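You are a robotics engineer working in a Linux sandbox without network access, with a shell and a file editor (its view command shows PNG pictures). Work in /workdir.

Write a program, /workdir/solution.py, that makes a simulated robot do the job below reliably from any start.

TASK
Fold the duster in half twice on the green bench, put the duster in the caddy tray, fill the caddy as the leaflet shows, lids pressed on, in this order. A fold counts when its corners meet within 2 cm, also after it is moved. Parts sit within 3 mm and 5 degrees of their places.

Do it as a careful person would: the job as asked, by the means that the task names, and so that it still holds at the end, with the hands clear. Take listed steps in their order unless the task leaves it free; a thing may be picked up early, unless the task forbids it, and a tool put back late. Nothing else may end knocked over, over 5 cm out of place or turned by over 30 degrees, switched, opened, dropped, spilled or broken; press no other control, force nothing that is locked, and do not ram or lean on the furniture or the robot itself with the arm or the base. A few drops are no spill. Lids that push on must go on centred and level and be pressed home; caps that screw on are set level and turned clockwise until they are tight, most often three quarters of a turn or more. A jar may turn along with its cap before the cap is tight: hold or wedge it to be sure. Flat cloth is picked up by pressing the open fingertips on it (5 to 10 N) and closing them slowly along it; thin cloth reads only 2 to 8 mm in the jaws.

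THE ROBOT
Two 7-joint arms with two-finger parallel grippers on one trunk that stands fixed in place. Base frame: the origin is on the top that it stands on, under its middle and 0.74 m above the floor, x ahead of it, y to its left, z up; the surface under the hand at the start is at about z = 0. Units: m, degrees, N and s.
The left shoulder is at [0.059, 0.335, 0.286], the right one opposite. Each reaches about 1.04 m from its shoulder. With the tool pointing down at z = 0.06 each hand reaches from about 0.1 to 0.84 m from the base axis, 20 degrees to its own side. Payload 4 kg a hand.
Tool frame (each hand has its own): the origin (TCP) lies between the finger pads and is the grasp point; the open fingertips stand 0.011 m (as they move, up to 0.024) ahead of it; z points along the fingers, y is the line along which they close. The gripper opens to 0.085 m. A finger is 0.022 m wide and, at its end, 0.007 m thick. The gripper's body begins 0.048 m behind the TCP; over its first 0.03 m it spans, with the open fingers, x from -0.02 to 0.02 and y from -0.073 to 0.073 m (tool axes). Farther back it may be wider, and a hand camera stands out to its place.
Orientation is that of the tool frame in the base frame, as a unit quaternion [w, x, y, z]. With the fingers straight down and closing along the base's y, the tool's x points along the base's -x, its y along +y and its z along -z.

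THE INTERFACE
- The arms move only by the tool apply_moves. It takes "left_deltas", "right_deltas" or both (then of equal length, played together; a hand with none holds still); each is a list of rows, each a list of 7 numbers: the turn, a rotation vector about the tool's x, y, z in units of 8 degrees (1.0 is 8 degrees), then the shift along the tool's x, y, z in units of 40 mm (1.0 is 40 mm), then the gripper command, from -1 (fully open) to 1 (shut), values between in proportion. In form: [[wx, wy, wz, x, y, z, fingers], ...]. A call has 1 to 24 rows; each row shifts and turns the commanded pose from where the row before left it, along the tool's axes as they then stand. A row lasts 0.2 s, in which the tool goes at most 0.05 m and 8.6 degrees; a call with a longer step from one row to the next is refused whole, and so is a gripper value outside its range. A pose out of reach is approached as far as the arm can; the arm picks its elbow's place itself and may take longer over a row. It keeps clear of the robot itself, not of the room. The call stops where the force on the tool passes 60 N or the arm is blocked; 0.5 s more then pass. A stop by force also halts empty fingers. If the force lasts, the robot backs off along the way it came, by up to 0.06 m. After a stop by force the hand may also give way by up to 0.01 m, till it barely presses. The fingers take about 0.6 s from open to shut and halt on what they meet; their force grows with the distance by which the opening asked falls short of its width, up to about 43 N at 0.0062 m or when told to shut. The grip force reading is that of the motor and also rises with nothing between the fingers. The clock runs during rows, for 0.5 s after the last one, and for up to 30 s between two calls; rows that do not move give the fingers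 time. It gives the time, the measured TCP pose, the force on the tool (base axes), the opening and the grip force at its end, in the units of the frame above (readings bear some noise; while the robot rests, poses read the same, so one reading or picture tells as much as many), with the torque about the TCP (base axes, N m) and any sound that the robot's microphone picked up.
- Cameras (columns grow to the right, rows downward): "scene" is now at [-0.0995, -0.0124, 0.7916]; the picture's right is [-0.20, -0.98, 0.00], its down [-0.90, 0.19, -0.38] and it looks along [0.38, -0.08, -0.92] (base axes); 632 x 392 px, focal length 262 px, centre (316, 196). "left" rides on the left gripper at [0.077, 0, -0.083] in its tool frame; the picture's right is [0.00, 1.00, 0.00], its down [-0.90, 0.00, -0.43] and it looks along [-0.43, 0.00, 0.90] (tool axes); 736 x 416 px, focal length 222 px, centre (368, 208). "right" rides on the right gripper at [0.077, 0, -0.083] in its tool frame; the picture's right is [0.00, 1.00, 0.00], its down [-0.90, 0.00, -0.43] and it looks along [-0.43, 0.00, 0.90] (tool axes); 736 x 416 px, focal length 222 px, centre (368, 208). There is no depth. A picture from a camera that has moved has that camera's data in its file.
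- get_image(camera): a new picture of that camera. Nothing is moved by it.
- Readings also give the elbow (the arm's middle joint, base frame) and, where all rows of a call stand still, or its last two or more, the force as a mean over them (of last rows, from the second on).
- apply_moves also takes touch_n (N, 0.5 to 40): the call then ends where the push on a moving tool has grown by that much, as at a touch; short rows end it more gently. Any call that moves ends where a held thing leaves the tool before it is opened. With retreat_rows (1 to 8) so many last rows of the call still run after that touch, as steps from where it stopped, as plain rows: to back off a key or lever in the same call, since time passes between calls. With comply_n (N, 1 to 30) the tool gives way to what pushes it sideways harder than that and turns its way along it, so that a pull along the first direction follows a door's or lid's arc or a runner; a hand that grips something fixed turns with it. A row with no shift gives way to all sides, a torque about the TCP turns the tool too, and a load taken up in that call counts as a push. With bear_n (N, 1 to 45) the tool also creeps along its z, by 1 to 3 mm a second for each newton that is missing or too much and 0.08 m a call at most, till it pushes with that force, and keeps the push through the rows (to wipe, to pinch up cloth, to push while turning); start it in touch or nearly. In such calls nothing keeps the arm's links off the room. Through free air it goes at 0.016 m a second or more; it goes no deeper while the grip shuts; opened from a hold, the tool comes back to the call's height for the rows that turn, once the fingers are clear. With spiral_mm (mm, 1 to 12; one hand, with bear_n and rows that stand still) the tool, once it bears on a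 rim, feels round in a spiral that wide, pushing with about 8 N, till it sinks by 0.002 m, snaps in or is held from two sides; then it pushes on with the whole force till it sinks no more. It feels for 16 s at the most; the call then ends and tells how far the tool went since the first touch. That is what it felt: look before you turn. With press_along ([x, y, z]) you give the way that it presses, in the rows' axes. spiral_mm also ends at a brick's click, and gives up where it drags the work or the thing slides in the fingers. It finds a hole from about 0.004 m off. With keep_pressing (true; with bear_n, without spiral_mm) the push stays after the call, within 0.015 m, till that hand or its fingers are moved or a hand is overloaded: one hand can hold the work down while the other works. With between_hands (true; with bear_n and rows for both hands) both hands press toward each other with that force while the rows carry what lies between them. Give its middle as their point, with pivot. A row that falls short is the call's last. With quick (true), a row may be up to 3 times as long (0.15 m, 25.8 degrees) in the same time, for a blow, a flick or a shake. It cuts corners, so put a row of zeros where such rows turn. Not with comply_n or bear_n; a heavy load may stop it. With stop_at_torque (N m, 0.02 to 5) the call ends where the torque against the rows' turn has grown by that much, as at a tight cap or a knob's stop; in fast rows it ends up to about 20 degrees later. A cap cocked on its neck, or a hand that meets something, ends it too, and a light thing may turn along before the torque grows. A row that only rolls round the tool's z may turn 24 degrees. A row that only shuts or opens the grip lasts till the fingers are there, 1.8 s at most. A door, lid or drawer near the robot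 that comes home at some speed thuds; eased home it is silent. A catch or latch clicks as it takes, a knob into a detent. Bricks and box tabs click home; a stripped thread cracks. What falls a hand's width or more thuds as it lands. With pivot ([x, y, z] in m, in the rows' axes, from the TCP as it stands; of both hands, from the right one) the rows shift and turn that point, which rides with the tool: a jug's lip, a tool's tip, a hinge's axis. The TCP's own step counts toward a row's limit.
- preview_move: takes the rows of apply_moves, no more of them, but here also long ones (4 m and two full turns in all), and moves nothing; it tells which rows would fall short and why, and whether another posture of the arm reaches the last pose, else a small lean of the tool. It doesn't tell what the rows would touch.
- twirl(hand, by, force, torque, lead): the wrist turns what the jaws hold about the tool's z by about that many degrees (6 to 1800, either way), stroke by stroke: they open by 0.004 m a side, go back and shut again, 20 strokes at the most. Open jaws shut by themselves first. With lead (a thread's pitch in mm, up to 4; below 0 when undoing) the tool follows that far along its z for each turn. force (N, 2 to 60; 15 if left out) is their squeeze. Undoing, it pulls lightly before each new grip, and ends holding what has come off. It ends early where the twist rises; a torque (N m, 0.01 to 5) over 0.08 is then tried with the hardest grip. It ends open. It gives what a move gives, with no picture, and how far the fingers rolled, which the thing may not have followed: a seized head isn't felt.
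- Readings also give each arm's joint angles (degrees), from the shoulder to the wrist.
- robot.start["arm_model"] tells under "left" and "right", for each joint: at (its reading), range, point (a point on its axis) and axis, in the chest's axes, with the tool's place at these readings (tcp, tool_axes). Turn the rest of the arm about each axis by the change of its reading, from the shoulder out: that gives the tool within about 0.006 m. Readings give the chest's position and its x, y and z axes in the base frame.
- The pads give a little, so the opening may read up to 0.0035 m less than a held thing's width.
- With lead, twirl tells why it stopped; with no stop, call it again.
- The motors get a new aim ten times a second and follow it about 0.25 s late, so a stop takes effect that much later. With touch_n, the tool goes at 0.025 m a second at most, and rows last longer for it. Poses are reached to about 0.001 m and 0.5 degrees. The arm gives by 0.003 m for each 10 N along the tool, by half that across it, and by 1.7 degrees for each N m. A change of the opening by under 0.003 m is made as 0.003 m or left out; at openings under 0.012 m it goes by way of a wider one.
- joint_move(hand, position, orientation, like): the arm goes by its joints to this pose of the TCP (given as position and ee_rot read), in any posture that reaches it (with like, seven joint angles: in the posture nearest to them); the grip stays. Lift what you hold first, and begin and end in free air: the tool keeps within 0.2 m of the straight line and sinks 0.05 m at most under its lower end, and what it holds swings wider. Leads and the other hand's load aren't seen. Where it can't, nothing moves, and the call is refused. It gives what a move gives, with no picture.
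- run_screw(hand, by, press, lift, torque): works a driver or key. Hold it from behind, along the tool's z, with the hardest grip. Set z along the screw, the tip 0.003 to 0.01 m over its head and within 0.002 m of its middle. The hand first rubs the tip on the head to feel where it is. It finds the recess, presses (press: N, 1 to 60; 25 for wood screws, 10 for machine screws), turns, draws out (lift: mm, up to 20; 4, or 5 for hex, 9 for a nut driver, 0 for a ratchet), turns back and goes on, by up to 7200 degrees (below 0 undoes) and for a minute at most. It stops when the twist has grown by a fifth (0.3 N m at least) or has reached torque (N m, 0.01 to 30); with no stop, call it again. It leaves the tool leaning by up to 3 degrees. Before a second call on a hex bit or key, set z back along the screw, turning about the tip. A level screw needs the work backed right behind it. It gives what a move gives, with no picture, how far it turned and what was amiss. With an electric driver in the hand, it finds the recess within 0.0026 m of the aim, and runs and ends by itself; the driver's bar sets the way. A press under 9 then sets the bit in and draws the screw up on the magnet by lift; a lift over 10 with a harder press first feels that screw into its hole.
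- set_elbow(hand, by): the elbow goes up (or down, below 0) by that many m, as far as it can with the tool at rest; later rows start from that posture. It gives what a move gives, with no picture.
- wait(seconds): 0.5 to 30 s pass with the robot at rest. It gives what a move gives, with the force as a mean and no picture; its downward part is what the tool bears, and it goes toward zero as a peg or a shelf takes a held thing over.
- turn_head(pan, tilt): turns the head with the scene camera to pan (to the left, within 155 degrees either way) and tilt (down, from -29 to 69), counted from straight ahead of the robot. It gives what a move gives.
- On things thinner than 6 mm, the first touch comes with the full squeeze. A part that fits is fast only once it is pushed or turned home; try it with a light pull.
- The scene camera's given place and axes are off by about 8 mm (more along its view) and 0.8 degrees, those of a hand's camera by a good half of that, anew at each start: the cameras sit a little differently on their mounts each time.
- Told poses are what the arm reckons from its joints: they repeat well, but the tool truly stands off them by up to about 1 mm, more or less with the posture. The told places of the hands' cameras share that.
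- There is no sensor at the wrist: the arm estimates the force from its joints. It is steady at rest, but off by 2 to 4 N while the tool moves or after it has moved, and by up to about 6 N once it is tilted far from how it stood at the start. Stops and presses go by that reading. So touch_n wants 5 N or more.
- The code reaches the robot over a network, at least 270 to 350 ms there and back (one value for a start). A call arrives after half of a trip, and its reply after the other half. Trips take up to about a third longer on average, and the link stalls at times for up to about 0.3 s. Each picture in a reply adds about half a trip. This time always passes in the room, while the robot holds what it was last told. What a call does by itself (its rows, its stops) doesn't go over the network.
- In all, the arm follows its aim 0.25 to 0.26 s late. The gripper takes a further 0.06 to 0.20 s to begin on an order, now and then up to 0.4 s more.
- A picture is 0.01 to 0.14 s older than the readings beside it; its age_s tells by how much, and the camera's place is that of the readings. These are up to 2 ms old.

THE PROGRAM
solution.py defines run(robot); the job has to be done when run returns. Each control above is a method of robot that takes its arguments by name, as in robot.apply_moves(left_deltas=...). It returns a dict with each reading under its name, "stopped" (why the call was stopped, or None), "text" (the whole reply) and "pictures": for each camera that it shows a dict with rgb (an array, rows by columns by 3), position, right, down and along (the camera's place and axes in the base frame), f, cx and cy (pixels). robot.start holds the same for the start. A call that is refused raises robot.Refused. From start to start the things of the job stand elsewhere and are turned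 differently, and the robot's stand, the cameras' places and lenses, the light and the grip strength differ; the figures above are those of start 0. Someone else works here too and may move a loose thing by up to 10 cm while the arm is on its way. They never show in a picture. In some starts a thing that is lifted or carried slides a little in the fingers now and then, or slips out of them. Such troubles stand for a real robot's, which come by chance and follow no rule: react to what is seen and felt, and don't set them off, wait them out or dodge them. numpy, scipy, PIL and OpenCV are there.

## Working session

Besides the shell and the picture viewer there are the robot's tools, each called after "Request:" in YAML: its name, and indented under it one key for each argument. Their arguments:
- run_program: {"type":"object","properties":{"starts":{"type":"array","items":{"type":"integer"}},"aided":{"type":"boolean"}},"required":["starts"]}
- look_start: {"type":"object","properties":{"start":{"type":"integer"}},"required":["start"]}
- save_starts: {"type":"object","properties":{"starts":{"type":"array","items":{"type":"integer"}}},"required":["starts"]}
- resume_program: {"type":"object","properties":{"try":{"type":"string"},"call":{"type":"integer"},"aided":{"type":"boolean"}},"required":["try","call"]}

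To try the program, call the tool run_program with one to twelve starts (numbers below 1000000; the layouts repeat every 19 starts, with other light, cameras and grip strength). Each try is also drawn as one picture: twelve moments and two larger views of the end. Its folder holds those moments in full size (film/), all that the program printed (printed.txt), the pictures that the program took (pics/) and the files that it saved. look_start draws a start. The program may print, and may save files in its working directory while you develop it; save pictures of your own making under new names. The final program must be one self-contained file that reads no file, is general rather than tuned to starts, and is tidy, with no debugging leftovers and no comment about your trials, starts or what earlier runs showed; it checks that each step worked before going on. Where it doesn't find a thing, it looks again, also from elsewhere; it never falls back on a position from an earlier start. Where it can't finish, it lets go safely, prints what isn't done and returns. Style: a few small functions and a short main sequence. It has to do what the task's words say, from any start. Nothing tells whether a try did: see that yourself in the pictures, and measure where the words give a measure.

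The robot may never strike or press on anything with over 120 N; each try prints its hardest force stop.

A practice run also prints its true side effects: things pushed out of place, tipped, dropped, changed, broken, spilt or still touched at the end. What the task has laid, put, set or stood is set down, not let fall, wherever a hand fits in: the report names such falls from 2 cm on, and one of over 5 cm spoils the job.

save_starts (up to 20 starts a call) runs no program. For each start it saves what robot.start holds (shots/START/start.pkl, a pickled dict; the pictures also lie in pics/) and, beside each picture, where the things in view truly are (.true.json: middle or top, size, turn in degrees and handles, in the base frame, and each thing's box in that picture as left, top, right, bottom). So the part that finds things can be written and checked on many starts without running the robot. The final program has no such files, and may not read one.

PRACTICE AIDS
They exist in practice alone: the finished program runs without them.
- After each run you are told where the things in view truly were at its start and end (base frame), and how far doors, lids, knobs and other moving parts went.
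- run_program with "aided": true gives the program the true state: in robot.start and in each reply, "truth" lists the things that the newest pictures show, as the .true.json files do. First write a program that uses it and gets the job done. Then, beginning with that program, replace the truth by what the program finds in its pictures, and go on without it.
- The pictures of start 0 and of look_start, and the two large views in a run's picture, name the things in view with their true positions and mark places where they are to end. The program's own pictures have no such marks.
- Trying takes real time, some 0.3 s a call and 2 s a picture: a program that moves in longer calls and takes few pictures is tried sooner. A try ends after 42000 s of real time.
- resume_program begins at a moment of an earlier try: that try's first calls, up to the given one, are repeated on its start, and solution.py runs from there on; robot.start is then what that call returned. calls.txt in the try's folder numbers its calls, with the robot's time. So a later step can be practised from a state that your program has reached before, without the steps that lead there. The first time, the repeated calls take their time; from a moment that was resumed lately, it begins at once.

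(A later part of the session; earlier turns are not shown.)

View /workdir/v/a.png

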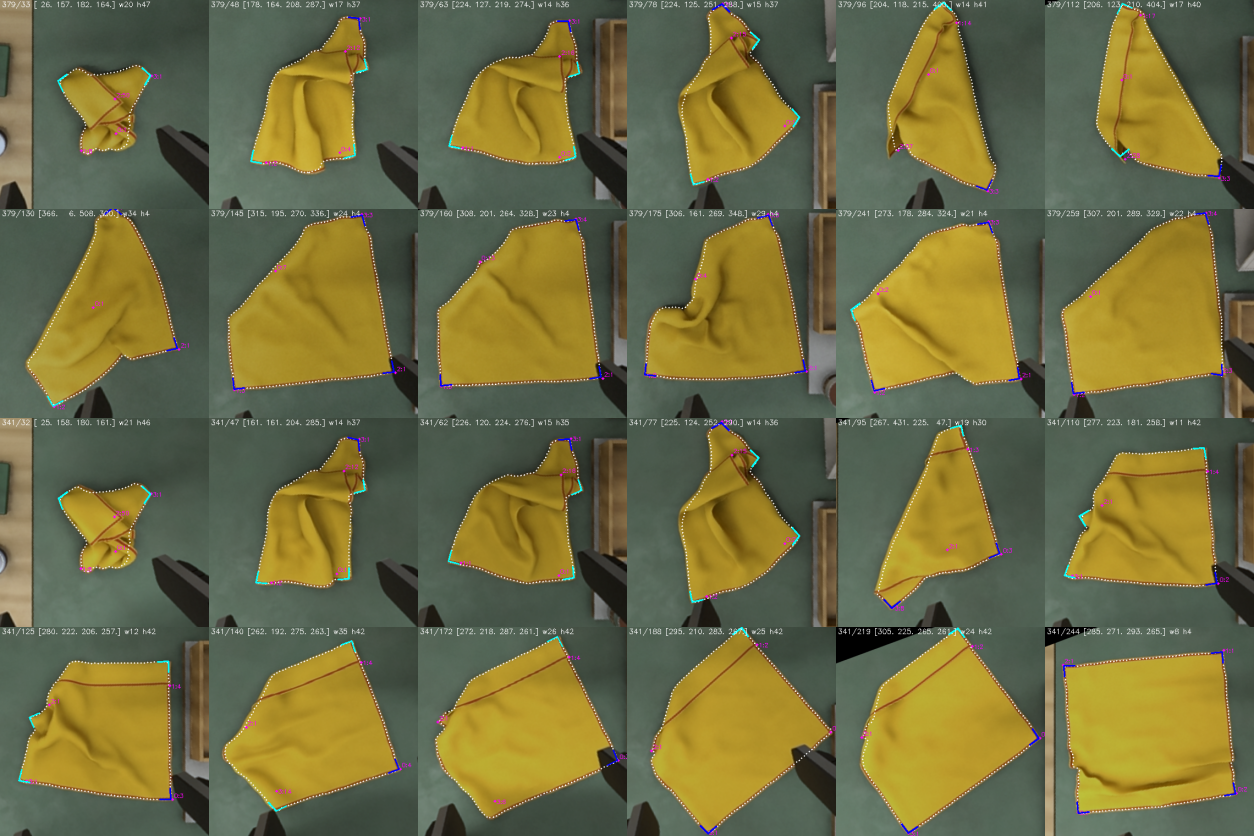

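```bash
cd /workdir && grep -E "VIEW|up 0|pinched|ACT" runs/040_start373/log.txt | cut -c1-190 | head -40; python3 dev/views.py 040 4 0.8 373:32,47,63,79,94,109,169,198,213,228,243,342
```

```text
[  102] VIEW 32 t 80 L None [399,493] [30,185,201,151] bl [2,2,47,15] w 20 hem 51 open 0.21 3-2 2-33 2-115
[  135] VIEW 47 t 105 L None [507,429] [219,182,210,260] bl [1,28,1,21] w 20 hem 37 open 0.45 0h4 3h2 1-27
[  187] VIEW 63 t 136 L None [369,328] [259,132,235,261] bl [13,19,2,8] w 19 hem 37 open 0.51 0h3 2-65 3h2 1-29
[  247] VIEW 79 t 164 L None [586,475] [267,288,238,261] bl [0,26,24,1] w 19 hem 4 open 0.79 0h3 3h2 1h38
[  303] VIEW 94 t 192 L None [437,339] [291,285,281,289] bl [3,30,2,22] w 21 hem 6 open 0.94 off [5,56,6,37] z[1,1,1,4] hh
[  343] VIEW 109 t 220 L None [509,426] [286,287,293,288] bl [1,31,3,2] w 24 hem 4 open 0.96 off [4,58,5,2] z[1,1,1,1] hhh
[  343] ACT B
[  388] VIEW 124 t 242 L None [518,415] [258,255,302,302] bl [12,32,12,3] w 27 hem 4 open 0.87 off [9,67,10,2] z[1,1,1,1] hhh-
[  436] VIEW 139 t 267 L None [414,339] [288,280,289,295] bl [3,34,3,2] w 28 hem 4 open 0.96 off [3,64,5,2] z[1,1,1,1] hhh
[  436] ACT B
[  486] VIEW 154 t 290 L None [423,326] [250,248,304,312] bl [18,30,16,3] w 29 hem 4 open 0.85 off [16,69,13,2] z[1,1,1,1] hhh
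[  534] VIEW 169 t 315 L None [511,420] open 0.93 off [4,69,4,3] z[1,1,1,1] hhh
[  619]     pinched 184 [0.0024, 0.0021] [[-274,-15,1],[-221,182,1],[40,233,1],[16,-27,1]]
[  619] ACT S+[24,21]
[  667]     up 0.244 0.244 1 187 [0.0024, 0.0021] [[35,-266,250],[38,-247,64],[-14,32,44],[13,17,256]]
[  745] VIEW 198 t 390 L None [413,459] [292,252,283,228] bl [31,4,3,0] w 22 hem 4 open 0.8 0h3 3h2 2h3
[  791] VIEW 213 t 413 L None [488,431] [286,266,293,234] bl [31,2,5,0] w 23 hem 4 open 0.84 off [60,3,10,3] z[1,1,1,1] hhh
[  829] VIEW 228 t 437 L None [448,471] [290,294,290,266] bl [31,3,3,4] w 25 hem 4 open 0.94 off [63,2,2,5] z[1,1,1,1] hhh
[  870] VIEW 243 t 459 L None [483,452] [286,286,293,293] bl [31,1,0,4] w 24 hem 4 open 0.97 off [62,3,3,2] z[1,1,1,1] hhh
[  903] VIEW 258 t 482 L None [438,480] [290,291,292,285] bl [31,2,0,3] w 24 hem 4 open 0.97 off [62,2,3,1] z[1,1,1,1] hhh
[  903] ACT B
[  950] VIEW 273 t 505 L None [447,493] [251,301,309,256] bl [29,11,2,17] w 26 hem 5 open 0.86 off [70,7,2,15] z[1,1,1,1] hhh
[  993] VIEW 288 t 528 L None [506,432] [269,291,301,280] bl [36,6,1,8] w 28 hem 4 open 0.93 off [67,4,3,7] z[1,1,1,1] hhh
[  993] ACT B
[ 1036] VIEW 303 t 551 L None [515,443] [233,303,320,261] bl [17,17,1,28] w 19 hem 4 open 0.82 off [75,15,3,25] z[1,1,1,1] hhh
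[ 1072] VIEW 318 t 575 L None [442,486] [256,300,306,258] bl [27,10,1,15] w 17 hem 5 open 0.88 off [69,8,2,12] z[1,1,1,1] hhh
[ 1115]     pinched 329 [0.0024, 0.0024] [[93,-260,1],[-86,-239,1],[-233,-26,1],[24,26,1]]
[ 1115] ACT S+[24,24]
[ 1145]     up 0.244 0.244 1 331 [0.0024, 0.0021] [[38,-266,252],[37,-252,63],[-14,31,43],[9,20,252]]
[ 1212] VIEW 342 t 630 L None [423,454] [288,265,282,264] bl [29,2,0,6] w 19 hem 4 open 0.86 off [59,3,7,5] z[1,1,1,1] hhh
```

View /workdir/v/a.png

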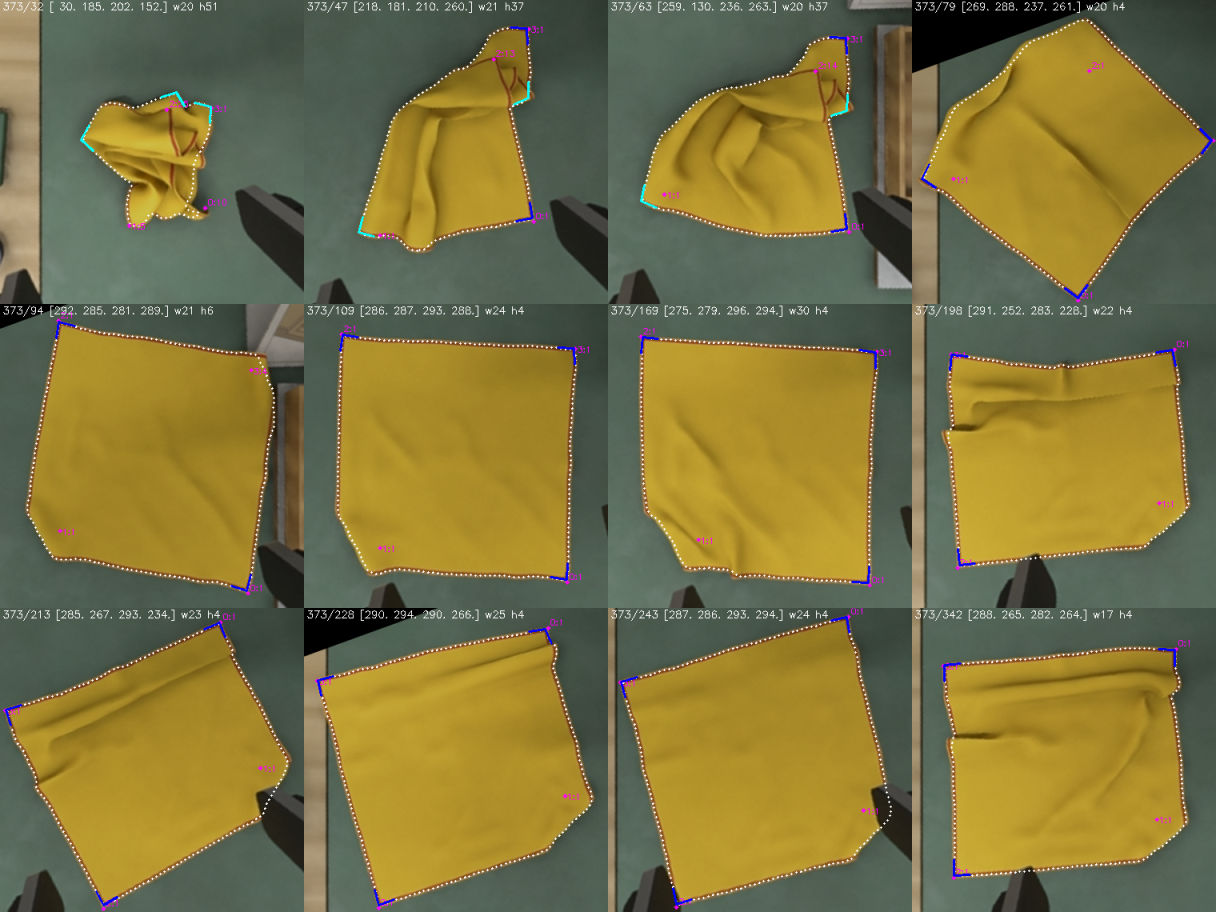

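```bash
cd /workdir && cat dev/exp_base.py | head -40; grep -l "resume\|arm_model" dev/*.py; sed -n 1,60p dev/exp12.py | cut -c1-200; cat dev/build.sh; cat src/50_caddy.py | head -60
```

```text
def tip(point,R): return pose(np.array(point)-R[:,2]*.0245,R)
def near_yaw(yaw,ref): return ref+(yaw-ref+90)%180-90
def tips_of(rig,hands=HANDS): return {h:apply(rig.tool(h),(0,0,.0245)) for h in hands}
def tips2(rig): return np.array(list(tips_of(rig).values()))
def st(rig,tips,yaws,leans,square=False):
    F,bad=rig.stance(tips,yaws,leans,square)
    if bad>.008: log('  stance short',bad,{h:np.round(p,3).tolist() for h,p in tips.items()})
    return F
def pinch(rig,points,yaws,leans,opening=.035,bear=8,then=()):
    rig.jaws({h:opening for h in points})
    low=st(rig,{h:level(p,.003) for h,p in points.items()},yaws,leans,True)
    low={h:shifted(f,Z*.011*abs(f[2,0])) for h,f in low.items()}
    F=[st(rig,*w) for w in then]
    rig.line_up({h:[shifted(low[h],Z*.05),low[h],*[f[h] for f in F]] for h in points})
    rig.glide({h:[low[h]] for h in points},.08)
    g0=1-2*opening/.085
    rows=np.c_[np.zeros((13,6)),[g0,g0,g0,g0,*np.linspace(g0,1,8),1]]
    for h in points: rig.opening[h]=0
    rig.play({h:rows for h in points},bear_n=bear)
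    log('pinched call',rig.robot.n,[(h,rig.width(h),round(float(angle_between(rig.tool(h)[:3,2],-Z)))) for h in points])
def carry(rig,ways,speed=.12):
    F=[st(rig,*w) for w in ways]
    rig.glide({h:[f[h] for f in F] for h in F[0]},speed)
def release(rig,hands,w=.03,sweep={}):
    rig.jaws({h:w for h in hands},4)
    rig.glide({h:[shifted(rig.tool(h),sweep.get(h,Z*.01)),shifted(rig.tool(h),Z*.03+sweep.get(h,0)*1.2),shifted(rig.tool(h),Z*.06+sweep.get(h,0))] for h in hands},.07)
def overview(rig,c,tag,p=None):
    rig.jaws({'left':.085})
    rig.travel('right',pose([c[0]-.0,c[1]+.03,.2],downward(-120,0)))
    rig.travel('left',pose([.44,c[1]+.45,.24],downward(200,-15)))
    return true_duster(rig,'left',tag)
def pair(l,r,lean=10,twist=0):
    b=bearing(l-r); return {'left':l,'right':r},{'left':b+180+twist,'right':b+180-twist},{'left':min(lean,15),'right':-lean}
STARTS={0: [0.4246, 0.1769, 0.2967], 1: [0.4418, 0.1262, 0.2593], 2: [0.4563, 0.056, 0.2677], 3: [0.4394, 0.1358, 0.2863], 4: [0.4511, 0.089, 0.2742], 5: [0.4522, 0.0832, 0.3067], 6: [0.3758, 0.0249, 0.2672], 7: [0.4154, 0.1979, 0.2984], 8: [0.3738, 0.0318, 0.3255], 9: [0.4453, 0.1134, 0.2506], 10: [0.5443, 0.2646, 0.2614], 11: [0.4461, 0.1124, 0.2299], 12: [0.5435, 0.009, 0.3041], 13: [0.4335, 0.1531, 0.2801], 14: [0.5361, 0.0898, 0.2304], 15: [0.3685, 0.0771, 0.3325], 16: [0.4225, 0.181, 0.3017], 17: [0.4461, 0.1124, 0.2301], 18: [0.5351, 0.0937, 0.2929]}
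def which(rig): return min(STARTS,key=lambda s:norm(np.subtract(STARTS[s],rig.robot.start['left_position'])))
def run(robot):
    rig=Rig(Spy(robot)); c=np.array(true_things(rig,'care caddy')[0]['centre']); rig.board=rig.caddy=pose(level(c))
    if hasattr(robot,'rig'): robot.rig=rig
    try: cloth(rig,c)
    except Trouble as e: log('TROUBLE',e); print('TROUBLE',e)
dev/exp12.py
dev/exp4.py
dev/kin0.py
dev/off.py
dev/rec.py
import os
def run(robot):
    s=int(os.getcwd().split('start')[-1].split('_')[0]); st0=pickle.load(open(f'/workdir/shots/{s%19}/start.pkl','rb')); robot.start.update(arm_model=st0['arm_model'])
    Q=open('/workdir/dev/queue.txt').read().strip().split('\n'); open('/workdir/dev/queue.txt','w').write('\n'.join(Q[1:] or Q)); v=eval('dict('+Q[0]+')'); P.update(v); log(s,v)
    rig=Rig(Spy(robot)); rig.folded=v.get('folded',0); rig.robot.get_image(camera='scene')
    c=level(true_things(rig,'care caddy')[0]['centre']); L=true_things(rig,'caddy leaflet')[0]['centre'][1]-c[1]; rig.room=Room(pose(c),pose(c),(L-.225,L+.225))
    rig.robot.get_image(camera='left'); m=level(true_things(rig,'duster')[0]['centre'])
    try: do_duster(rig,m)
    except Trouble as e: log('END',e)
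    except Exception:
        import traceback; log('CRASH',traceback.format_exc())
    rig.robot.turn_head(pan=-150,tilt=-25); rig.robot.get_image(camera='scene')
#!/bin/bash
cd /workdir; cat $(ls src/*.py | grep -v 99_) dev/devlib.py "$@" > solution.py; python3 -m py_compile solution.py
python3 dev/dups.py; python3 -m pyflakes solution.py 2>/dev/null | grep -i undefined; true
# ---------------------------------------------------------------- the caddy, and the cameras' true places

def block(xs, ys, zs, colour):
    profile = [(0, zs[0], colour), (0.01, zs[0], colour), (0.01, zs[1], colour), (0, zs[1])]
    return Solid(profile, (np.ptp(xs) / 2, np.ptp(ys) / 2), (np.mean(xs), np.mean(ys), 0))


def pocket(x, y, radius, core=(0, 0)):
    return Solid([(0, 27.9, "shadow"), (radius, 27.9, "shadow"), (radius, 28, "shadow"), (0, 28)], core, (x, y, 0))


BODY = block((-98, 98), (-22, 180), (12, 40), WOOD), block((-98, 98), (-180, -22), (12, 28), WOOD)
BOARD = block((-210, 110), (-283, 187), (0, 12), "grey")
POCKETS = [pocket(70, -55, 15.5), pocket(70, -103, 15.5), pocket(70, -151, 15.5), pocket(3, -64, 25.5),
           pocket(3, -142, 25.5), pocket(-66, -152, 15.5), pocket(-66, -78, 0.01, (14.5, 40.5))]
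CADDY = Shape(*BODY, *POCKETS)
STATION = Shape(*BODY, BOARD, block((-270, 125), (-350, 250), (-1, 0), "green"), count=500)
CAMERA = (0.077, 0, -0.083)


def slide(values):
    return nudge(np.r_[values[:2], 0, 0, 0, values[2]])


def search_station(pictures, middle, reach, step):
    """Rough pose of the caddy on its board, within reach of a point."""
    steps = np.arange(-reach, reach + step, step)
    frames = np.array([pose(np.add(middle, (x, y, 0))) for x in steps for y in steps])
    scores = likeness(STATION, frames, pictures)
    if scores.max() < 0.15:
        raise Trouble("the caddy is not in view")
    return frames[scores.argmax()]


def find_leaflet(room, pictures):
    """Narrow down where the leaflet stands: where its foot hides the green bench."""
    ys = np.arange(-0.4, 0.35, 0.005)
    points = apply(room.board, [[(0.17, y, z) for z in (0.02, 0.03, 0.04)] for y in ys])
    cells = [p.cells(p.project(points)) for p in pictures]
    green = sum(p.free[c] * (2 * p.chance("green")[c] - 1) for p, c in zip(pictures, cells)).mean(axis=1).clip(-1, 1)
    middle = min(ys[42:-42], key=lambda y: green[np.abs(ys - y) < 0.21].sum())
    if green[np.abs(ys - middle) < 0.21].mean() < -0.6:
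        room.leaflet = middle - 0.225, middle + 0.225


def calibrate(rig, hand, pictures, tools, doubt):
    """Find how a hand's camera truly sits, from views of caddy and board taken with the hand turned different ways."""
    drift = pose(np.mean([apply(tool, CAMERA) - p.camera[:3, 3] for p, tool in zip(pictures, tools)], axis=0))
    shape, caddy = Shape(*BODY, *POCKETS, BOARD), rig.room.caddy
    values, borne = fit_edges(
        [(shape, p) for p in pictures],
        lambda v: [p.camera @ inv(drift @ p.camera @ nudge(v[3:])) @ caddy @ slide(v) for p in pictures],
        [doubt, doubt, doubt, 0.005, 0.005, 0.01, 0.008, 0.008, 0.008], (16, 16, 12, 12, 9, 9, 6, 6, 4, 4, 3, 2, 2, 2))
    log('  calibrate', hand, (values * 1000).round(1), (borne[:, 0] / borne[:, 1]).round(2))
    if borne[:, 0].sum() < 0.6 * borne[:, 1].sum():
        raise Trouble(f"the caddy is not clearly seen by the {hand} hand")
    rig.mount[hand] = drift, nudge(values[3:])
    rig.room.board = rig.room.caddy = caddy @ slide(values)
    for picture in pictures:
        picture.camera = drift @ picture.camera @ nudge(values[3:])
```

View /workdir/start0/pics/000_scene.png

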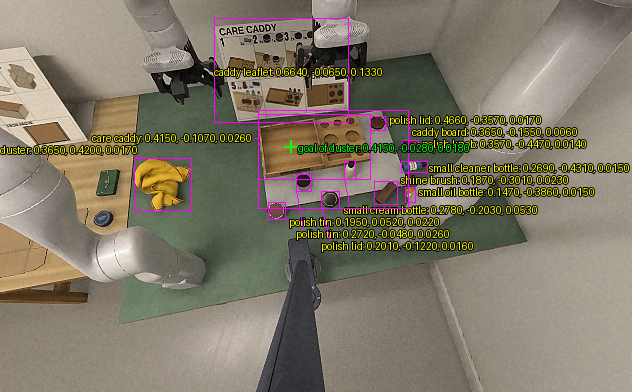

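```bash
cd /workdir && for r in 033 034 035 036 037; do python3 dev/seq.py $r | cut -c1-230; done | awk '{s=$1%19; print s, $0}' | sort -n | cut -c1-200
```

```text
0 190 29:.25 d 44:.58 S-[24,55] 69:.83hhhh !arms cannot work together 80:.83hhhh !empty 100:.79 124:L2g[5,6] BAC{'o': 0.06, 'tent': 1, 'extra': 2, 'order': 'BAC'} 163:L4g31
0 266 30:.25 d 45:.58 s14-[20,24] 70:.78 na s24+[52,68] 96:.82hhh- s22-[52,20] 123:.85hhh- na s22+[60,52] 155:.87hhh- 179:L2g[7,4] 212:L4g17 231:L4g15 !slip DONE 1263 1/0 1/0 1/0 1/0 1/0 0/0 1/0 1/0 1
0 285 32:.25 d 46:.59 d 61:.99hhhh F14 85:L2g[4,3] 118:L4g13 137:L4g9
1 191 32:.2 d 47:.48 S-[24,21] 72:.87hhhh S+[24,24] 96:.78 S-[24,38] 121:.83hhhh 152:L2g[4,3] CAB{'o': 0.06, 'tent': 1, 'extra': 2, 'order': 'CAB'} 191:L4g14
1 286 34:.2 d 49:.48 d 64:.71 d 79:.8 d 94:.84h-hh d 109:.87hhh d 124:.86hhh d 139:.87hhh S-[24,24] 163:.88hhhh F0 190:L2g[4,7] 223:L4g19 244:L4g15
1 77 33:.2 d 47:.48 S-[24,19] 72:.85hhhh 103:L2g[4,4] 136:L4g12 157:L4g12
2 268 32:.25 d 48:.58 S-[29,26] 74:.84hhhh 98:L2g[2,4] 131:L4g12 150:L4g10 !brown tin is not !way to take the !oil bottle is not
2 287 32:.25 d 47:.58 d 62:.97hhhh F0 86:L2g[6,7] 119:L4g13 138:L4g7
3 193 !left arm has no
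3 269 34:.23 d 48:.54 S-[24,56] 73:.86hhhh 104:L2g[19,3] 138:L4g16 159:L4g9 !slip DONE 917 2/0 1/0 1/0 0/0 0/0 1/0 1/0 7/8 0/0 gap 10 [2,87,-5]
3 288 35:.23 d 50:.54 d 66:.81h-hh d 81:.96hhh d 96:.94hhh d 111:.97hhhh F14 142:L2g[4,18] regripl 192:L4g25 213:L4g22
4 194 33:.21 d 48:.54 S-[24,24] 73:.84hhhh S+[27,31] 98:.85hhhh 122:L2g[7,3] CBA{'o': 0.06, 'tent': 1, 'extra': 1, 'order': 'CBA'} 161:L4g14
4 289 30:.21 d 45:.55 d 60:.94hhh d 75:.97hhh d 90:.98hhh d 105:.99hhhh F8 129:L2g[2,3] 162:L4g16 181:L4g15
4 80 30:.21 d 44:.55 S-[24,24] 69:.84hhhh 93:L2g[4,2] 126:L4g14 145:L4g11
5 195 30:.25 d 45:.54 S-[40,29] 71:.84hhhh S+[32,23] 95:.77 S-[29,23] 119:.84-hh- 143:L2g[7,5] BAC{'o': 0.06, 'tent': 0, 'extra': 2, 'order': 'BAC'} 176:g62
5 290 32:.25 d 52:.55 d 67:.95hh-h d 82:.93hh-h F0 107:L2g[42,7] regripl 156:g77 d 171:g77 d 186:g77 H[48] 202:.3 d 217:.31 d 233:.29 H[60] 249:.46
5 81 33:.25 d 53:.53 S-[56,24] 79:.83hhhh 103:L2g[5,5] 136:L4g15 155:L4g12
6 196 32:.25 d 47:.54 S-[25,45] 72:.8 S+[25,25] 96:.82hhhh S-[45,25] 121:.82hhhh 145:L2g[4,2] CAB{'o': 0.06, 'tent': 0, 'extra': 2, 'order': 'CAB'} 178:g25
6 272 31:.25 d 46:.55 S-[44,56] 72:.85-hhh S+[44,24] 96:.83-hhh s21-[24,72] 123:.84hhh d 138:.97hhh d 153:.96hhh 177:L2g[5,3] 210:L4g14 229:L4g12 !black tin is not !slip DONE 1079 3/0 1/0 3/0 1/0 2/0 
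6 291 
7 197 29:.25 d 43:.53 S-[23,49] 68:.8 S+[23,23] 92:.86hhhh 116:L2g[3,7] BCA{'o': 0.06, 'tent': 0, 'extra': 1, 'order': 'BCA'} 149:g49
7 292 33:.25 d 48:.53 d 63:.84hh-hh d 78:.99hhhh F8 102:L2g[5,5] 135:L4g12 154:L4g11
8 198 32:.25 d 47:.57 S-[33,33] 72:.82hhhh S+[37,30] 97:.84hhhh S-[22,33] 122:.84hhhh 146:L2g[7,5] CBA{'o': 0.075, 'tent': 1, 'extra': 2, 'order': 'CBA'} 185:g42
8 293 31:.25 d 46:.57 d 61:.98hhhh F8 85:L2g[7,5] 118:L4g14 137:L4g9
9 199 30:.22 d 44:.5 S-[23,32] 70:.52 s12+[32,85] 99:.71 S+[44,20] 125:.68 S-[29,20] 149:.78 S-[48,44] 173:.65 S+[23,75] 199:.79 S-[23,23] 223:.85hhhh
9 275 35:.22 d 50:.49 S-[40,24] 75:.88hhhh 105:L2g[5,4] 138:L4g23 158:L4g20 !brush is not in
10 200 33:.22 d 48:.53 S-[52,92] 73:.86hhhh S+[52,41] 97:.88hhhh S-[59,22] 122:.87hhhh 146:L2g[6,6] CAB{'o': 0.075, 'tent': 0, 'extra': 2, 'order': 'CAB'} 179:L4g15
10 276 32:.22 d 47:.54 S-[51,65] 72:.91hhhh 96:L2g[4,6] 129:L4g17 148:L4g16 !way to take the !oil bottle is not
11 201 32:.25 d 47:.54 S-[32,32] 72:.84-hhh S+[24,35] 97:.81hhhh S-[24,67] 121:.9hhhh 151:L2g[8,14] BCA{'o': 0.075, 'tent': 0, 'extra': 2, 'order': 'BCA'} 185:g23
12 145 31:.21 d 45:.44 s15-[44,44] 73:.75 S+[28,24] 99:.81-hhh nh s20-[32,28] 125:.83-hh s24+[32,28] 149:.73 s24-[28,96] 173:.69 s24+[28,28] 197:.78 221:L2g[34,2] 254:L4g42 273:g37 H[36] 289:.29 H[12]
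12 164 33:.21 d 47:.44 s15-[44,21] 73:.77 S+[23,32] 99:.86hh s24-[48,32] 123:.68 s24+[63,44] 147:.73 s24-[80,27] 171:.78 s18+[21,92] 197:.84hh- s23-[44,27] 223:.73 s24+[48,23] 247:.68 !empty 267:.65 s
12 183 30:.21 d 45:.44 s15-[41,43] 72:.8 S+[23,32] 98:.81hhhh 122:L2g[9,9] regripl 163:g29 d 178:g29 na s8-[20,93] 211:.4 d 226:.43 s7-[41,35] 254:.69 S+[32,32] 281:.84hhhh 305:L2g[1,3] regripl 346:.3
12 202 33:.21 d 47:.45 s15-[48,48] 72:.8 S+[32,32] 97:.88-hhh nh s16-[64,23] 124:.89-hhh S-[40,52] 150:.86hhhh 174:L2g[7,12] 207:g68 d 222:g64 s8-[60,68] 254:.25 H[36] 269:.33 d 283:.39 d 298:.39 s9-[
12 221 35:.21 d 49:.45 s16-[43,31] 76:.79 S+[31,29] 102:.8 s20-[19,31] 129:.82hhh S-[29,48] 156:.72 S+[41,31] 181:.89hhhh S-[41,24] 205:.85hhhh 229:L2g[4,4] 262:L4g14 281:L4g16
12 240 33:.21 d 48:.45 s16-[56,56] 74:.78 s21+[27,24] 100:.79 S+[36,24] 126:.88hhh s20-[20,20] 153:.89hhhh 177:.51 nh d 192:.52 S-[44,36] 216:.46 H[48] 232:.37 d 247:.4 s7-[56,24] 278:.41 H[20] 294:.4
12 259 35:.21 d 50:.44 s15-[43,51] 77:.79 s15+[35,55] 104:.8 S-[55,43] 129:.82hhh S+[23,70] 154:.86hhh s23-[23,51] 179:.9hhh nh s22+[47,20] 206:.84hhh S-[23,23] 231:.81hhh na s24+[43,23] 256:.88hhhh 2
12 278 35:.21 d 50:.45 s16-[41,41] 76:.81hh-- d 91:.92hhh- S+[23,29] 115:.86hhhh 139:L2g[10,7] regripl 180:L4g27 199:L4g26 !slip !way to take the !oil bottle is not
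12 297 
13 203 30:.21 d 45:.51 S-[53,32] 70:.85hhhh S+[36,53] 94:.91hhhh 118:L2g[2,4] CBA{'o': 0.075, 'tent': 0, 'extra': 1, 'order': 'CBA'} 151:g29
13 279 32:.21 d 46:.51 S-[71,61] !slip 69:.49 d 84:.96hh-h s22-[24,24] 111:.82hhhh 135:L2g[5,4] 168:L4g15 187:L4g13 DONE 934 1/0 1/0 1/0 1/0 1/0 1/0 1/0 1/0 1/0 gap 13 [1,85,-4]
14 280 32:.25 d 47:.54 S-[24,33] 72:.86hhhh 96:L2g[4,5] 129:L4g16 148:L4g14 DONE 845 1/0 1/0 0/0 1/0 1/0 1/0 1/0 1/0 1/0 gap 14 [4,88,-4]
15 281 30:.23 d 45:.59 S-[28,36] 71:.82hhh S+[24,36] 95:.81hhh s22-[20,24] 121:.84hhh S+[24,44] 146:.8 s19-[24,24] 171:.9hhh- S+[32,36] 196:.82hhh 220:L2g[14,6] 253:L4g25 272:L4g16 !black lid is not !
16 130 31:.2 d 46:.49 S-[25,25] 71:.86hhhh 95:L2g[6,8] 128:L4g11 147:L4g9
16 149 31:.2 d 46:.23 d 61:.38 d 76:.67 s22-[63,20] 102:.72 s24+[23,50] 126:.72 s24-[83,23] 150:.78 nh d 165:.9hhh- 189:L2g[11,9] 222:L4g20 241:L4g21
16 168 29:.2 d 43:.46 s12-[65,21] 70:.8 S+[51,25] 96:.82-hhh s24-[25,61] 120:.78 S+[55,55] 145:.89-hh- s24-[65,51] 169:.79 s24+[51,47] 193:.76 s24-[65,61] 217:.71 241:.52 s24-[47,55] 266:.52 s24-[80,6
16 206 29:.2 d 43:.41 s12-[48,32] 70:.82hhh- S+[36,20] 94:.86hhhh 118:.61 s12-[27,40] 146:.69 na s15+[44,40] 175:.58 nh s14-[40,40] 201:.78 nh d 216:.81-hhh na nh na s22+[24,20] 248:.83hhhh 274:.55 nh
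16 225 30:.2 d 45:.4 s12-[41,36] 72:.79 S+[79,36] 96:.79 S+[36,43] 122:.88hhhh S-[41,48] 146:.83hhhh 172:L2g[5,7] 205:L4g26 225:L4g28
16 244 32:.2 d 47:.46 s12-[27,63] 73:.72 S+[24,24] 98:.83hhhh- s23-[63,24] 123:.87hhhh 147:L2g[9,4] 180:L4g35 199:L4g23
16 263 29:.2 d 44:.46 s13-[22,33] 69:.9hhhh 93:L2g[6,5] 126:L4g16 145:L4g12
16 282 30:.2 d 45:.24 d 60:.41 s9-[67,19] 88:.48 S+[26,26] 114:.81hhhh S-[26,26] 138:.82hhhh 164:L2g[7,7] 197:L4g16 216:g27 H[58] 232:.27 H[61] 248:.39 d 263:.68 s9+[70,26] 290:.6 s14-[32,19] 317:.79 
16 301 32:.2 d 47:.4 d 63:.51 d 78:.78 d 93:.94hh- d 108:.94hhh- d 127:.95h-h- d 142:.96hhh- nh s20-[24,27] 168:.88hhh- F8 192:L2g[11,5] 225:L4g24 244:g32
18 132 32:.2 d 47:.4 d 63:.46 s15-[20,43] 91:.84hhh- S+[23,23] 116:.8 140:.53 s24-[49,49] 165:.3 d 180:.39 d 195:.4 S-[61,52] 220:.28 H[20] 236:.34 d 251:.37 s12+[29,41] 279:.65
18 151 32:.2 d 47:.23 d 62:.37 s8-[20,24] 90:.82hhh- S+[24,36] 115:.79 s24-[24,27] 139:.75 s24+[32,24] 163:.73 s24-[27,36] 187:.71 213:L2g[8,9] 246:L4g19 265:L4g14
18 170 29:.2 d 44:.46 s14-[41,23] 70:.77 S+[32,20] 94:.8 118:.53 nh d 133:.53 S-[43,35] 157:.37 d 172:.43 S-[41,23] 197:.46 H[20] 213:.33 d 228:.36 na s13+[52,43] 262:.3 H[32] 278:.32
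18 208 30:.2 d 45:.39 s9-[43,43] 72:.62 d 87:.87-h- s18-[43,27] 114:.76 s21+[19,19] 140:.73 S+[35,32] 166:.85-hh- nh d 181:.93-hh- nh d 196:.89-hh- s23-[32,41] 222:.8 nh s21+[41,27] 249:.85h-hh s24-[4
18 227 29:.2 d 44:.41 s11-[24,20] 71:.81hhh- S+[24,24] 96:.84hhhh S-[32,36] 120:.85hhhh 146:L2g[5,4] 179:L4g20 198:L4g17
18 246 30:.2 d 44:.43 s12-[59,24] !slip 73:.2 d 88:.21 H[63] 105:.33 d 120:.46 d 135:.64 s9-[38,38] 163:.61 S-[18,66] 189:.86hh- S+[24,49] 215:.82hhhh S-[49,24] 240:.83hhhh 264:L2g[7,5] regripl 305:g3
18 265 33:.2 d 47:.23 d 62:.3 d 77:.31 nh s10-[19,36] 104:.61 s12-[24,53] 131:.68 s18+[24,19] 157:.64 S-[76,24] 184:.8 S+[32,24] 208:.87hhh s22-[29,24] 233:.88hhh nh s22+[32,24] 259:.86hhh s22-[32,40]
18 284 32:.2 d 47:.39 s8-[53,59] 74:.46 d 89:.54 s8-[21,112] 117:.49 s11-[80,63] 144:.47 H[24] 160:.28 d 175:.34 d 190:.35 d 205:.38 H[63] 221:.39 d 236:.42 s8+[28,38] 263:.46 H[59] 279:.31 d 294:.4 d
18 303 33:.2 d 48:.41 d 63:.46 d 78:.51 d 93:.51 d 108:.5 d 123:.52 d 138:.52 s19-[39,23] 165:.82hhh- S+[23,23] 189:.79 F14 213:L2g[12,3] regripl 254:L4g19
```

```bash
cd /workdir && cat dev/devlib.py; sed -n 1,117p src/40_see.py | grep -n "def \|mount" ; grep -n "calibrate" runs/040_start373/log.txt; sed -n 105,112p runs/040_start373/calls.txt | cut -c1-150; cat dev/ed.py
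```

```text
import pickle, time, sys
_T0=time.time()
_LOG=open('log.txt','w') if __name__!='__main__' else sys.stdout
def log(*a):
    print(f'[{time.time()-_T0:5.0f}]',*[np.round(x,4).tolist() if isinstance(x,(np.ndarray,np.floating,float)) else x for x in a],file=_LOG,flush=True)
class Spy:
    def __init__(s,robot):
        s._r=robot; s.start=robot.start; s.Refused=robot.Refused; s.n=0; s.truth=robot.start.get('truth'); s.f=open('calls.pkl','wb'); s.t=0
        pickle.dump(('start',{},{k:v for k,v in robot.start.items() if k!='pictures'}),s.f)
    def __getattr__(s,n):
        def f(**kw):
            s.n+=1
            r=getattr(s._r,n)(**kw)
            s.t=r.get('time_s',s.t)
            if 'truth' in r and r['pictures']: s.truth=r['truth']
            d={k:v for k,v in r.items() if k!='pictures'}; d['cams']={c:{k:v for k,v in p.items() if k!='rgb'} for c,p in r['pictures'].items()}
            pickle.dump((n,kw,d),s.f); s.f.flush()
            if r.get('stopped') and 'as much' not in r['stopped']: log('  call',s.n,r['stopped'])
            for k,v in r.items():
                if 'sound' in k or 'heard' in k or 'out of reach' in k: log('  call',s.n,k,v)
            return r
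        return f
def true_things(rig,name):
    T=rig.robot.truth; T=T['things'] if isinstance(T,dict) else T
    return [t for t in T if t['name']==name]
def true_duster(rig,cam='scene',tag=''):
    rig.robot.get_image(camera=cam); t=true_things(rig,'duster')
    if t:
        C=np.array(t[0]['own_corners']); log(tag,'call',rig.robot.n,'t',rig.robot.t,'duster',t[0]['own_corners'],t[0]['lies_open'],t[0]['top_z']); return C
def info(rig,h,tag=''):
    L=rig.state; log(tag,h,'call',rig.robot.n,'t',L['time_s'],'p',L[h+'_position'],'F',L[h+'_wrist_force'],'w',L[h+'_grip_width'],'g',L[h+'_gripper_force'],'J',L[h+'_joint angles'])
29:    def project(self, points):
33:    def rays(self, pixels):
37:    def on_level(self, pixels, height):
41:    def cells(self, pixels):
46:    def chances(self):
53:    def chance(self, colour):
57:def sample(image, pixels):
66:def blobs(mask, smallest=1):
73:def grown(mask, by):
78:def white_of(rgb):
87:def hand_hulls(opening):
98:def picture_of(rig, camera, shot):
103:    before, after = rig.mount.get(camera, (np.eye(4), np.eye(4)))
114:def look(rig, camera):
1:[   26]   calibrate right [-4.8, -6.4, 0.6, -1.9, 1.4, 6.7, -7.8, 1.7, 6.8] [0.87, 0.85, 0.85, 0.84, 0.83]
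4:[   89]   calibrate left [0.0, -0.5, -0.0, -1.1, -2.8, 0.9, 0.2, -2.9, -4.2] [0.84, 0.77]
105 212.9 s apply_moves
106 217.4 s apply_moves
107 217.7 s get_image
108 219.5 s apply_moves
109 219.9 s get_image
110 221.8 s apply_moves
111 224.4 s apply_moves
112 224.7 s get_image
def sub(p,*pairs):
    p=p if '/' in p else [f for f in __import__('glob').glob('/workdir/src/*.py') if p in f][0]
    s=open(p).read()
    for a,b in zip(pairs[::2],pairs[1::2]):
        assert s.count(a)==1,(p,a,s.count(a)); s=s.replace(a,b)
    open(p,'w').write(s)
def swap(p,**new):
    import re
    p=[f for f in __import__('glob').glob('/workdir/src/*.py') if p in f][0]; s=open(p).read()
    for name,text in new.items():
        m=re.search(r'^def '+name+r'\(.*?(?=^def |^class |^# ---|^@|\Z)',s,re.S|re.M); s=s[:m.start()]+(text.strip('\n')+'\n\n\n' if text else '')+s[m.end():]
    open(p,'w').write(s.rstrip('\n')+'\n')
```

```bash
cd /workdir && cat src/10_geom.py | sed -n 1,120p; sed -n 60,117p src/20_arm.py; sed -n 60,117p src/40_see.py
```

```text
import itertools
from contextlib import suppress
from copy import copy
from dataclasses import dataclass, replace
from functools import cached_property

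import cv2
import numpy as np
from numpy.linalg import inv
from scipy import ndimage, optimize
from scipy.spatial.transform import Rotation, Slerp

X, Y, Z = np.eye(3)
HANDS = ("left", "right")


class Trouble(Exception):
    """A step did not work out."""


class Slipped(Trouble):
    """What the fingers held has left them."""


class NoRoom(Trouble):
    """A step cannot be made in this way; nothing has been touched."""


# ---------------------------------------------------------------- geometry

def norm(v):
    return np.linalg.norm(v, axis=-1)


def unit(v):
    v = np.asarray(v, float)
    return v / np.maximum(norm(v), 1e-12)[..., None]


def turn(axis, degrees):
    return Rotation.from_rotvec(unit(axis) * np.radians(degrees)).as_matrix()


def pose(position, rotation=np.eye(3)):
    frame = np.eye(4)
    frame[:3, :3], frame[:3, 3] = rotation, position
    return frame


def shifted(frame, by):
    moved = frame.copy()
    moved[..., :3, 3] += by
    return moved


def raised(frame, height):
    return shifted(frame, Z * max(height - frame[2, 3], 0))


def spun(degrees, axis=Z):
    return pose((0, 0, 0), turn(axis, degrees))


def about(point, motion):
    return pose(point) @ motion @ pose(-point)


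def apply(frame, points):
    return np.asarray(points) @ np.swapaxes(frame[..., :3, :3], -1, -2) + (
        frame[..., None, :3, 3] if frame.ndim > 2 else frame[:3, 3])


def turned_by(frame):
    return np.degrees(np.arccos(np.clip((np.trace(frame[..., :3, :3], axis1=-2, axis2=-1) - 1) / 2, -1, 1)))


def angle_between(a, b):
    return np.degrees(np.arccos(np.clip(np.sum(unit(a) * unit(b), -1), -1, 1)))


def heading(degrees):
    return turn(Z, degrees) @ X


def bearing(v):
    return np.degrees(np.arctan2(v[1], v[0]))


def level(point, height=0.0):
    return np.array([point[0], point[1], height])


def downward(yaw=0.0, lean=0.0, roll=0.0):
    """Tool axes with the fingers down. The camera looks towards `yaw`; `lean` tips the fingers that way too."""
    return Rotation.from_euler("ZXY", [yaw, roll, -lean], degrees=True).as_matrix() * [-1, 1, -1]


def spaced(frames, speed, spin, ease=True):
    """Cut a path of poses per hand into rows of 0.2 s that all hands play together."""
    legs = [np.maximum(norm(np.diff(f[:, :3, 3], axis=0)) / speed, np.degrees(Rotation.from_matrix(
        np.swapaxes(f[:-1, :3, :3], 1, 2) @ f[1:, :3, :3]).magnitude()) / spin) for f in frames]
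    times = np.r_[0, np.cumsum(np.max(legs, axis=0) + 1e-5)]
    count = int(np.ceil(times[-1] / 0.2 * (4 / 3 if ease else 1)))
    middle = np.arange(count) + 0.5
    pace = np.minimum(1, np.minimum(middle, count - middle) * 4 / count) if ease else np.ones(count)
    when = np.minimum(np.r_[0, np.cumsum(pace)] / pace.sum() * times[-1], times[-1])
    paths = []
    for f in frames:
        path = np.tile(np.eye(4), (count + 1, 1, 1))
        path[:, :3, :3] = Slerp(times, Rotation.from_matrix(f[:, :3, :3]))(when).as_matrix()
        path[:, :3, 3] = np.transpose([np.interp(when, times, f[:, k, 3]) for k in range(3)])
        paths.append(path)
    return paths


def rough_rows(*paths):
    """Paths cut finely enough to plan with."""
    return spaced([np.array([p[0], *p]) for p in paths], 0.15, 50, ease=False)



    def slack(self, q):
        """Degrees left to the nearest joint stop or to the stretched elbow."""
        left = np.degrees(np.minimum(q - self.low, self.high - q))
        return (left - [8, 5, 8, 3, 8, 5, 8]).min(axis=-1).clip(max=np.degrees(q[..., 3]) - 18)

    def elbow_up(self, tools):
        """Shoulder, elbow and wrist for tool poses, with the elbow as high as it goes."""
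        shoulder, wrist = self.points[1], apply(tools, [(0, 0, -0.31)])[:, 0]
        upper, fore = norm(self.points[[3, 5]] - self.points[[1, 3]])
        span, along = norm(wrist - shoulder)[:, None], unit(wrist - shoulder)
        ahead = (upper ** 2 - fore ** 2 + span ** 2) / (2 * span)
        aside = unit(Z - along[:, 2:] * along) * np.sqrt(np.maximum(upper ** 2 - ahead ** 2, 0))
        return np.stack([shoulder + 0 * wrist, shoulder + ahead * along + aside, wrist], axis=1)


def arm_balls(joints, tool, hand):
    """The links from shoulder over elbow to wrist, and the hand, as balls: centres per posture, and radii."""
    ends = np.concatenate([joints, apply(tool, [(0, 0, -0.142)])], axis=1)
    share = np.linspace(0, 1, 7)[:, None]
    links = [ends[:, k, None] * (1 - share) + ends[:, k + 1, None] * share for k in range(3)]
    radii = np.r_[np.linspace(0.06, 0.072, 7), np.linspace(0.06, 0.046, 7), np.linspace(0.05, 0.045, 7), hand[:, 3]]
    return np.concatenate(links + [apply(tool, hand[:, :3])], axis=1), radii


def box_distance(points, low, high):
    outside = np.maximum(np.subtract(low, points), points - np.asarray(high))
    return norm(np.maximum(outside, 0)) + np.minimum(outside.max(axis=-1), 0)


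@dataclass
class Room:
    """The furniture, which stands in a fixed way round the board, and the caddy on that board."""
    board: np.ndarray
    caddy: np.ndarray
    leaflet: tuple = (-0.33, 0.28)    # from where to where along the bench the leaflet may stand

    def distance(self, points):
        p, c = points - self.board[:3, 3], (points - self.caddy[:3, 3]) @ self.caddy[:3, :3]
        boxes = [(p, (0.028, -0.6, 0.66), (0.4, 0.49, 2)),                                                       # wall shelves
                 (p, (0.12, 0.42, 0.60), (0.4, 0.47, 2)), (p, (0.12, -0.44, 0.60), (0.4, -0.39, 2)),             # their brackets
                 (p, (0.14, 0.77, -1), (0.4, 1.3, 0.27)), (p, (-0.2, 0.66, -1), (0.07, 0.75, 0.02)),             # the next table's things
                 (p, (-0.21, -0.283, -1), (0.11, 0.187, 0.012)), (c, (-0.098, -0.18, -1), (0.098, 0.0, 0.028)),  # board, deck
                 (c, (-0.098, -0.022, -1), (0.098, -0.016, 0.04)), (c, (-0.098, 0.174, -1), (0.098, 0.18, 0.04)),    # tray walls
                 (c, (-0.098, -0.022, -1), (-0.092, 0.18, 0.04)), (c, (0.092, -0.022, -1), (0.098, 0.18, 0.04)),
                 (p, (-1, -1, 0.3), (0.4, -0.56, 2)),                                                            # room for the elbow
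                 (points, (-0.2, -0.045, -1), (0.05, 0.045, 1))]                                                 # the head's post
        leaflet = np.maximum(box_distance(p, (0.127, self.leaflet[0], -1), (0.4, self.leaflet[1], 0.27)),
                             (p - [0.127, 0, 0]) @ unit([-0.265, 0, 0.145]))
        return np.min([box_distance(*box) for box in boxes] + [leaflet, 0.37 - p[..., 0], p[..., 1] + 0.578, p[..., 2]], axis=0)


def ball_gap(centres, radii, others, other_radii):
    """Smallest gap between two sets of balls, per posture."""
    square = (centres ** 2).sum(-1)[..., None] + (others ** 2).sum(-1)[..., None, :] - 2 * centres @ np.swapaxes(others, -1, -2)
    return (np.sqrt(np.maximum(square, 0)) - radii[:, None] - other_radii).min(axis=(-1, -2))


    flat = pixels.reshape(-1, 2)
    padded = np.r_[flat, np.zeros((512 - len(flat) % 512, 2), np.float32)].reshape(-1, 512, 2)
    values = cv2.remap(image.astype(np.float32, copy=False), padded, None, cv2.INTER_LINEAR)
    return values.reshape(-1, *image.shape[2:])[:len(flat)].reshape(*pixels.shape[:-1], *image.shape[2:])


def blobs(mask, smallest=1):
    """Connected parts of a mask, largest first."""
    count, labels, stats, _ = cv2.connectedComponentsWithStats(mask.astype(np.uint8))
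    areas = stats[:, cv2.CC_STAT_AREA]
    return [labels == i for i in sorted(range(1, count), key=lambda i: -areas[i]) if areas[i] >= smallest]


def grown(mask, by):
    disc = cv2.getStructuringElement(cv2.MORPH_ELLIPSE, (2 * abs(by) + 1,) * 2)
    return (cv2.dilate if by > 0 else cv2.erode)(mask.astype(np.uint8), disc) > 0


def white_of(rgb):
    """What the grey board would look like, judged by the green bench."""
    smooth = cv2.blur(rgb, (5, 5)).reshape(-1, 3) + 1
    green = smooth[(smooth[:, 1] / np.sqrt(smooth[:, 0] * smooth[:, 2]) > 1.12) & (smooth[:, 1] > 0.97 * smooth[:, 0])]
    if len(green) < 3000:
        raise Trouble("the green bench is not in view")
    return np.float32(np.median(green / green[:, 1:2], axis=0) * np.percentile(green[:, 1], 65) / (0.53, 0.63, 0.545))


def hand_hulls(opening):
    """Corner points of the convex pieces of a gripper, in its tool frame."""
    half, tip = opening / 2, fingertip(opening)
    pad = [(x, y, z) for x in (-0.012, 0.012) for y, z in
           ((half - 0.001, tip + 0.001), (half + 0.009, tip + 0.001), (half - 0.001, tip - 0.04), (half + 0.016, tip - 0.04))]
    link = [(x, y, z) for x in (-0.02, 0.02) for y, z in
            ((half + 0.001, tip - 0.04), (half + 0.03, tip - 0.044), (half / 2 + 0.052, -0.07), (0.005, -0.07))]
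    palm = list(itertools.product((-0.02, 0.038), (-0.036, 0.036), (-0.085, -0.058)))
    return [np.array(piece) * [1, side, 1] for piece in (pad, link, palm) for side in (1, -1)]


def picture_of(rig, camera, shot):
    rgb = shot["rgb"].astype(np.float32)
    if camera not in rig.white:
        rig.white[camera] = white_of(rgb)
    axes = Rotation.from_matrix(np.transpose([shot["right"], shot["down"], shot["along"]])).as_matrix()
    before, after = rig.mount.get(camera, (np.eye(4), np.eye(4)))
    picture = Picture(rgb / rig.white[camera], before @ pose(shot["position"], axes) @ after, shot["f"],
                      np.array([shot["cx"], shot["cy"]]) - 0.5, np.pad(np.ones(np.subtract(rgb.shape[:2], 4), np.uint8), 2))
    for hand in HANDS:
        for piece in hand_hulls(rig.width(hand)):
            corners = apply(rig.tool(hand), piece)
            if hand == camera or ((corners - picture.camera[:3, 3]) @ axes[:, 2]).min() > 0.01:
                cv2.fillConvexPoly(picture.free, cv2.convexHull(picture.project(corners).clip(-9000, 9000).astype(np.int32)), 0)
    return picture


def look(rig, camera):
    return picture_of(rig, camera, rig.robot.get_image(camera=camera)["pictures"][camera])
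```

```bash
cd /workdir && cat > dev/exp_res.py <<'EOF'
import os,re,glob
def resumed(robot,src):
    """rig for a resumed try"""
    st0=pickle.load(open(f'/workdir/runs/{src}/calls.pkl','rb'))[2]; robot.start.update(arm_model=st0['arm_model'])
    rig=Rig(Spy(robot)); rig.robot.get_image(camera='scene')
    c=level(true_things(rig,'care caddy')[0]['centre']); L=true_things(rig,'caddy leaflet')[0]['centre'][1]-c[1]; rig.room=Room(pose(c),pose(c),(L-.225,L+.225))
    text=open(f'/workdir/runs/{src}/log.txt').read()
    for h in HANDS:
        v=np.array(eval(re.search(r'calibrate '+h+r' (\[.*?\])',text)[1]))/1000
        shot=rig.robot.get_image(camera=h)['pictures'][h]
        rig.mount[h]=pose(apply(rig.tool(h),CAMERA)-shot['position']),nudge(v[3:])
    rig.robot.get_image(camera='left')
    return rig,level(true_things(rig,'duster')[0]['centre'])
def guarded(f):
    def run(robot):
        try: f(robot)
        except Exception:
            import traceback; log('CRASH',traceback.format_exc())
    return run
EOF
cat > dev/exp19.py <<'EOF'
def shake(rig,steps):
    rows={h:np.array([[0,0,0,*(rig.tool(h)[:3,:3].T@np.array(s)/.04),1] for s in steps]) for h in HANDS}
    rig.play(rows,quick=True)
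    rig.robot.wait(seconds=1)
def spread(rig, view, left, right, flip=-1):
    line = left.point - right.point
    sides = np.array([left.sides_by(-line), right.sides_by(line)])
    tips = np.array([level(left.point), level(right.point)]) + 0.02 * sides[:, 0] + 0.045 * sides[:, 1]
    whole, close, first = left.hemmed and right.hemmed, norm(tips[0] - tips[1]) < 0.125, norm(tips[0] - tips[1])
    first, widest = np.clip(first, 0.15 * whole, 0.244), 0.244
    yaws = np.array([bearing(line) + (bearing(side) - bearing(line) + 90) % 180 + 90 for side in sides[:, 0]]) - [0, 180 * close]
    way = flip*heading(5) * np.sign(np.cross(line, sides[:, 1].sum(axis=0))[2])
    start = np.minimum(beside(rig, 0.44, 0.455), (1, 0.305, 0)) - 0.195 * way
    def held(span, *path):
        return holding(rig, [abreast(start + gone * way, height, span * heading(95), close) for gone, height in path], square=len(path) > 1)
    def top(span): return held(span, (0, 0.282))[0]
    def down(span):
        return [*(held(span, point)[0] for point in ((0.005, 0.242), (0.04, 0.217), (0.08, 0.187))),
                *held(span, (0.235, 0.055), (0.275, 0.03), (0.28, 0.012))]
    mid=level(start+0.19*way)
    midway = holding(rig, [abreast(mid, 0.29, first * heading(95), close)])[0]
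    up = [upright(rig, tips + 0.04 * Z, yaws), holding(rig, [abreast((tips.mean(axis=0) + mid) / 2, 0.19, first * unit(unit(line) + Y), close)])[0], midway]
    onward = [*up, top(widest), *down(widest)]
    pinch(rig, view, upright(rig, tips, yaws, square=True), onward)
    carry(rig, up, 0.12)
    cnote(rig, 'up', HANDS)
    rig.robot.wait(seconds=4); cnote(rig, 'waited', HANDS)
    for tag,steps in (('x4',[.04*X,-.08*X,.08*X,-.08*X,.08*X,-.08*X,.04*X]),('x7',[.07*X,-.14*X,.14*X,-.14*X,.14*X,-.14*X,.07*X]),
                      ('x2row',[.07*X,0*X,-.14*X,0*X,.14*X,0*X,-.14*X,0*X,.07*X])):
        shake(rig,steps); cnote(rig,tag,HANDS); rig.robot.get_image(camera='right'); rig.robot.get_image(camera='scene')
    carry(rig,[top(widest)])
    cnote(rig,'top',HANDS)
    D=down(widest); carry(rig,D)
    cnote(rig,'down',HANDS)
    release(rig,stepped(D[-1],0.02*way,0.03*way+0.02*Z,0.03*way+0.07*Z))
    return start + 0.15 * way
@guarded
def run(robot):
    rig,m=resumed(robot,'040_start373')
    view=overview(rig,m); vnote(rig,view)
    for l,r in edge_pairs(view,True):
        if l.hemmed and r.hemmed:
            with suppress(NoRoom):
                m=spread(rig,view,l,r); break
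    view=overview(rig,m); vnote(rig,view)
EOF
bash dev/build.sh dev/notes.py dev/exp_res.py dev/exp19.py
```

```text
DUPLICATES ['spread', 'run']
```

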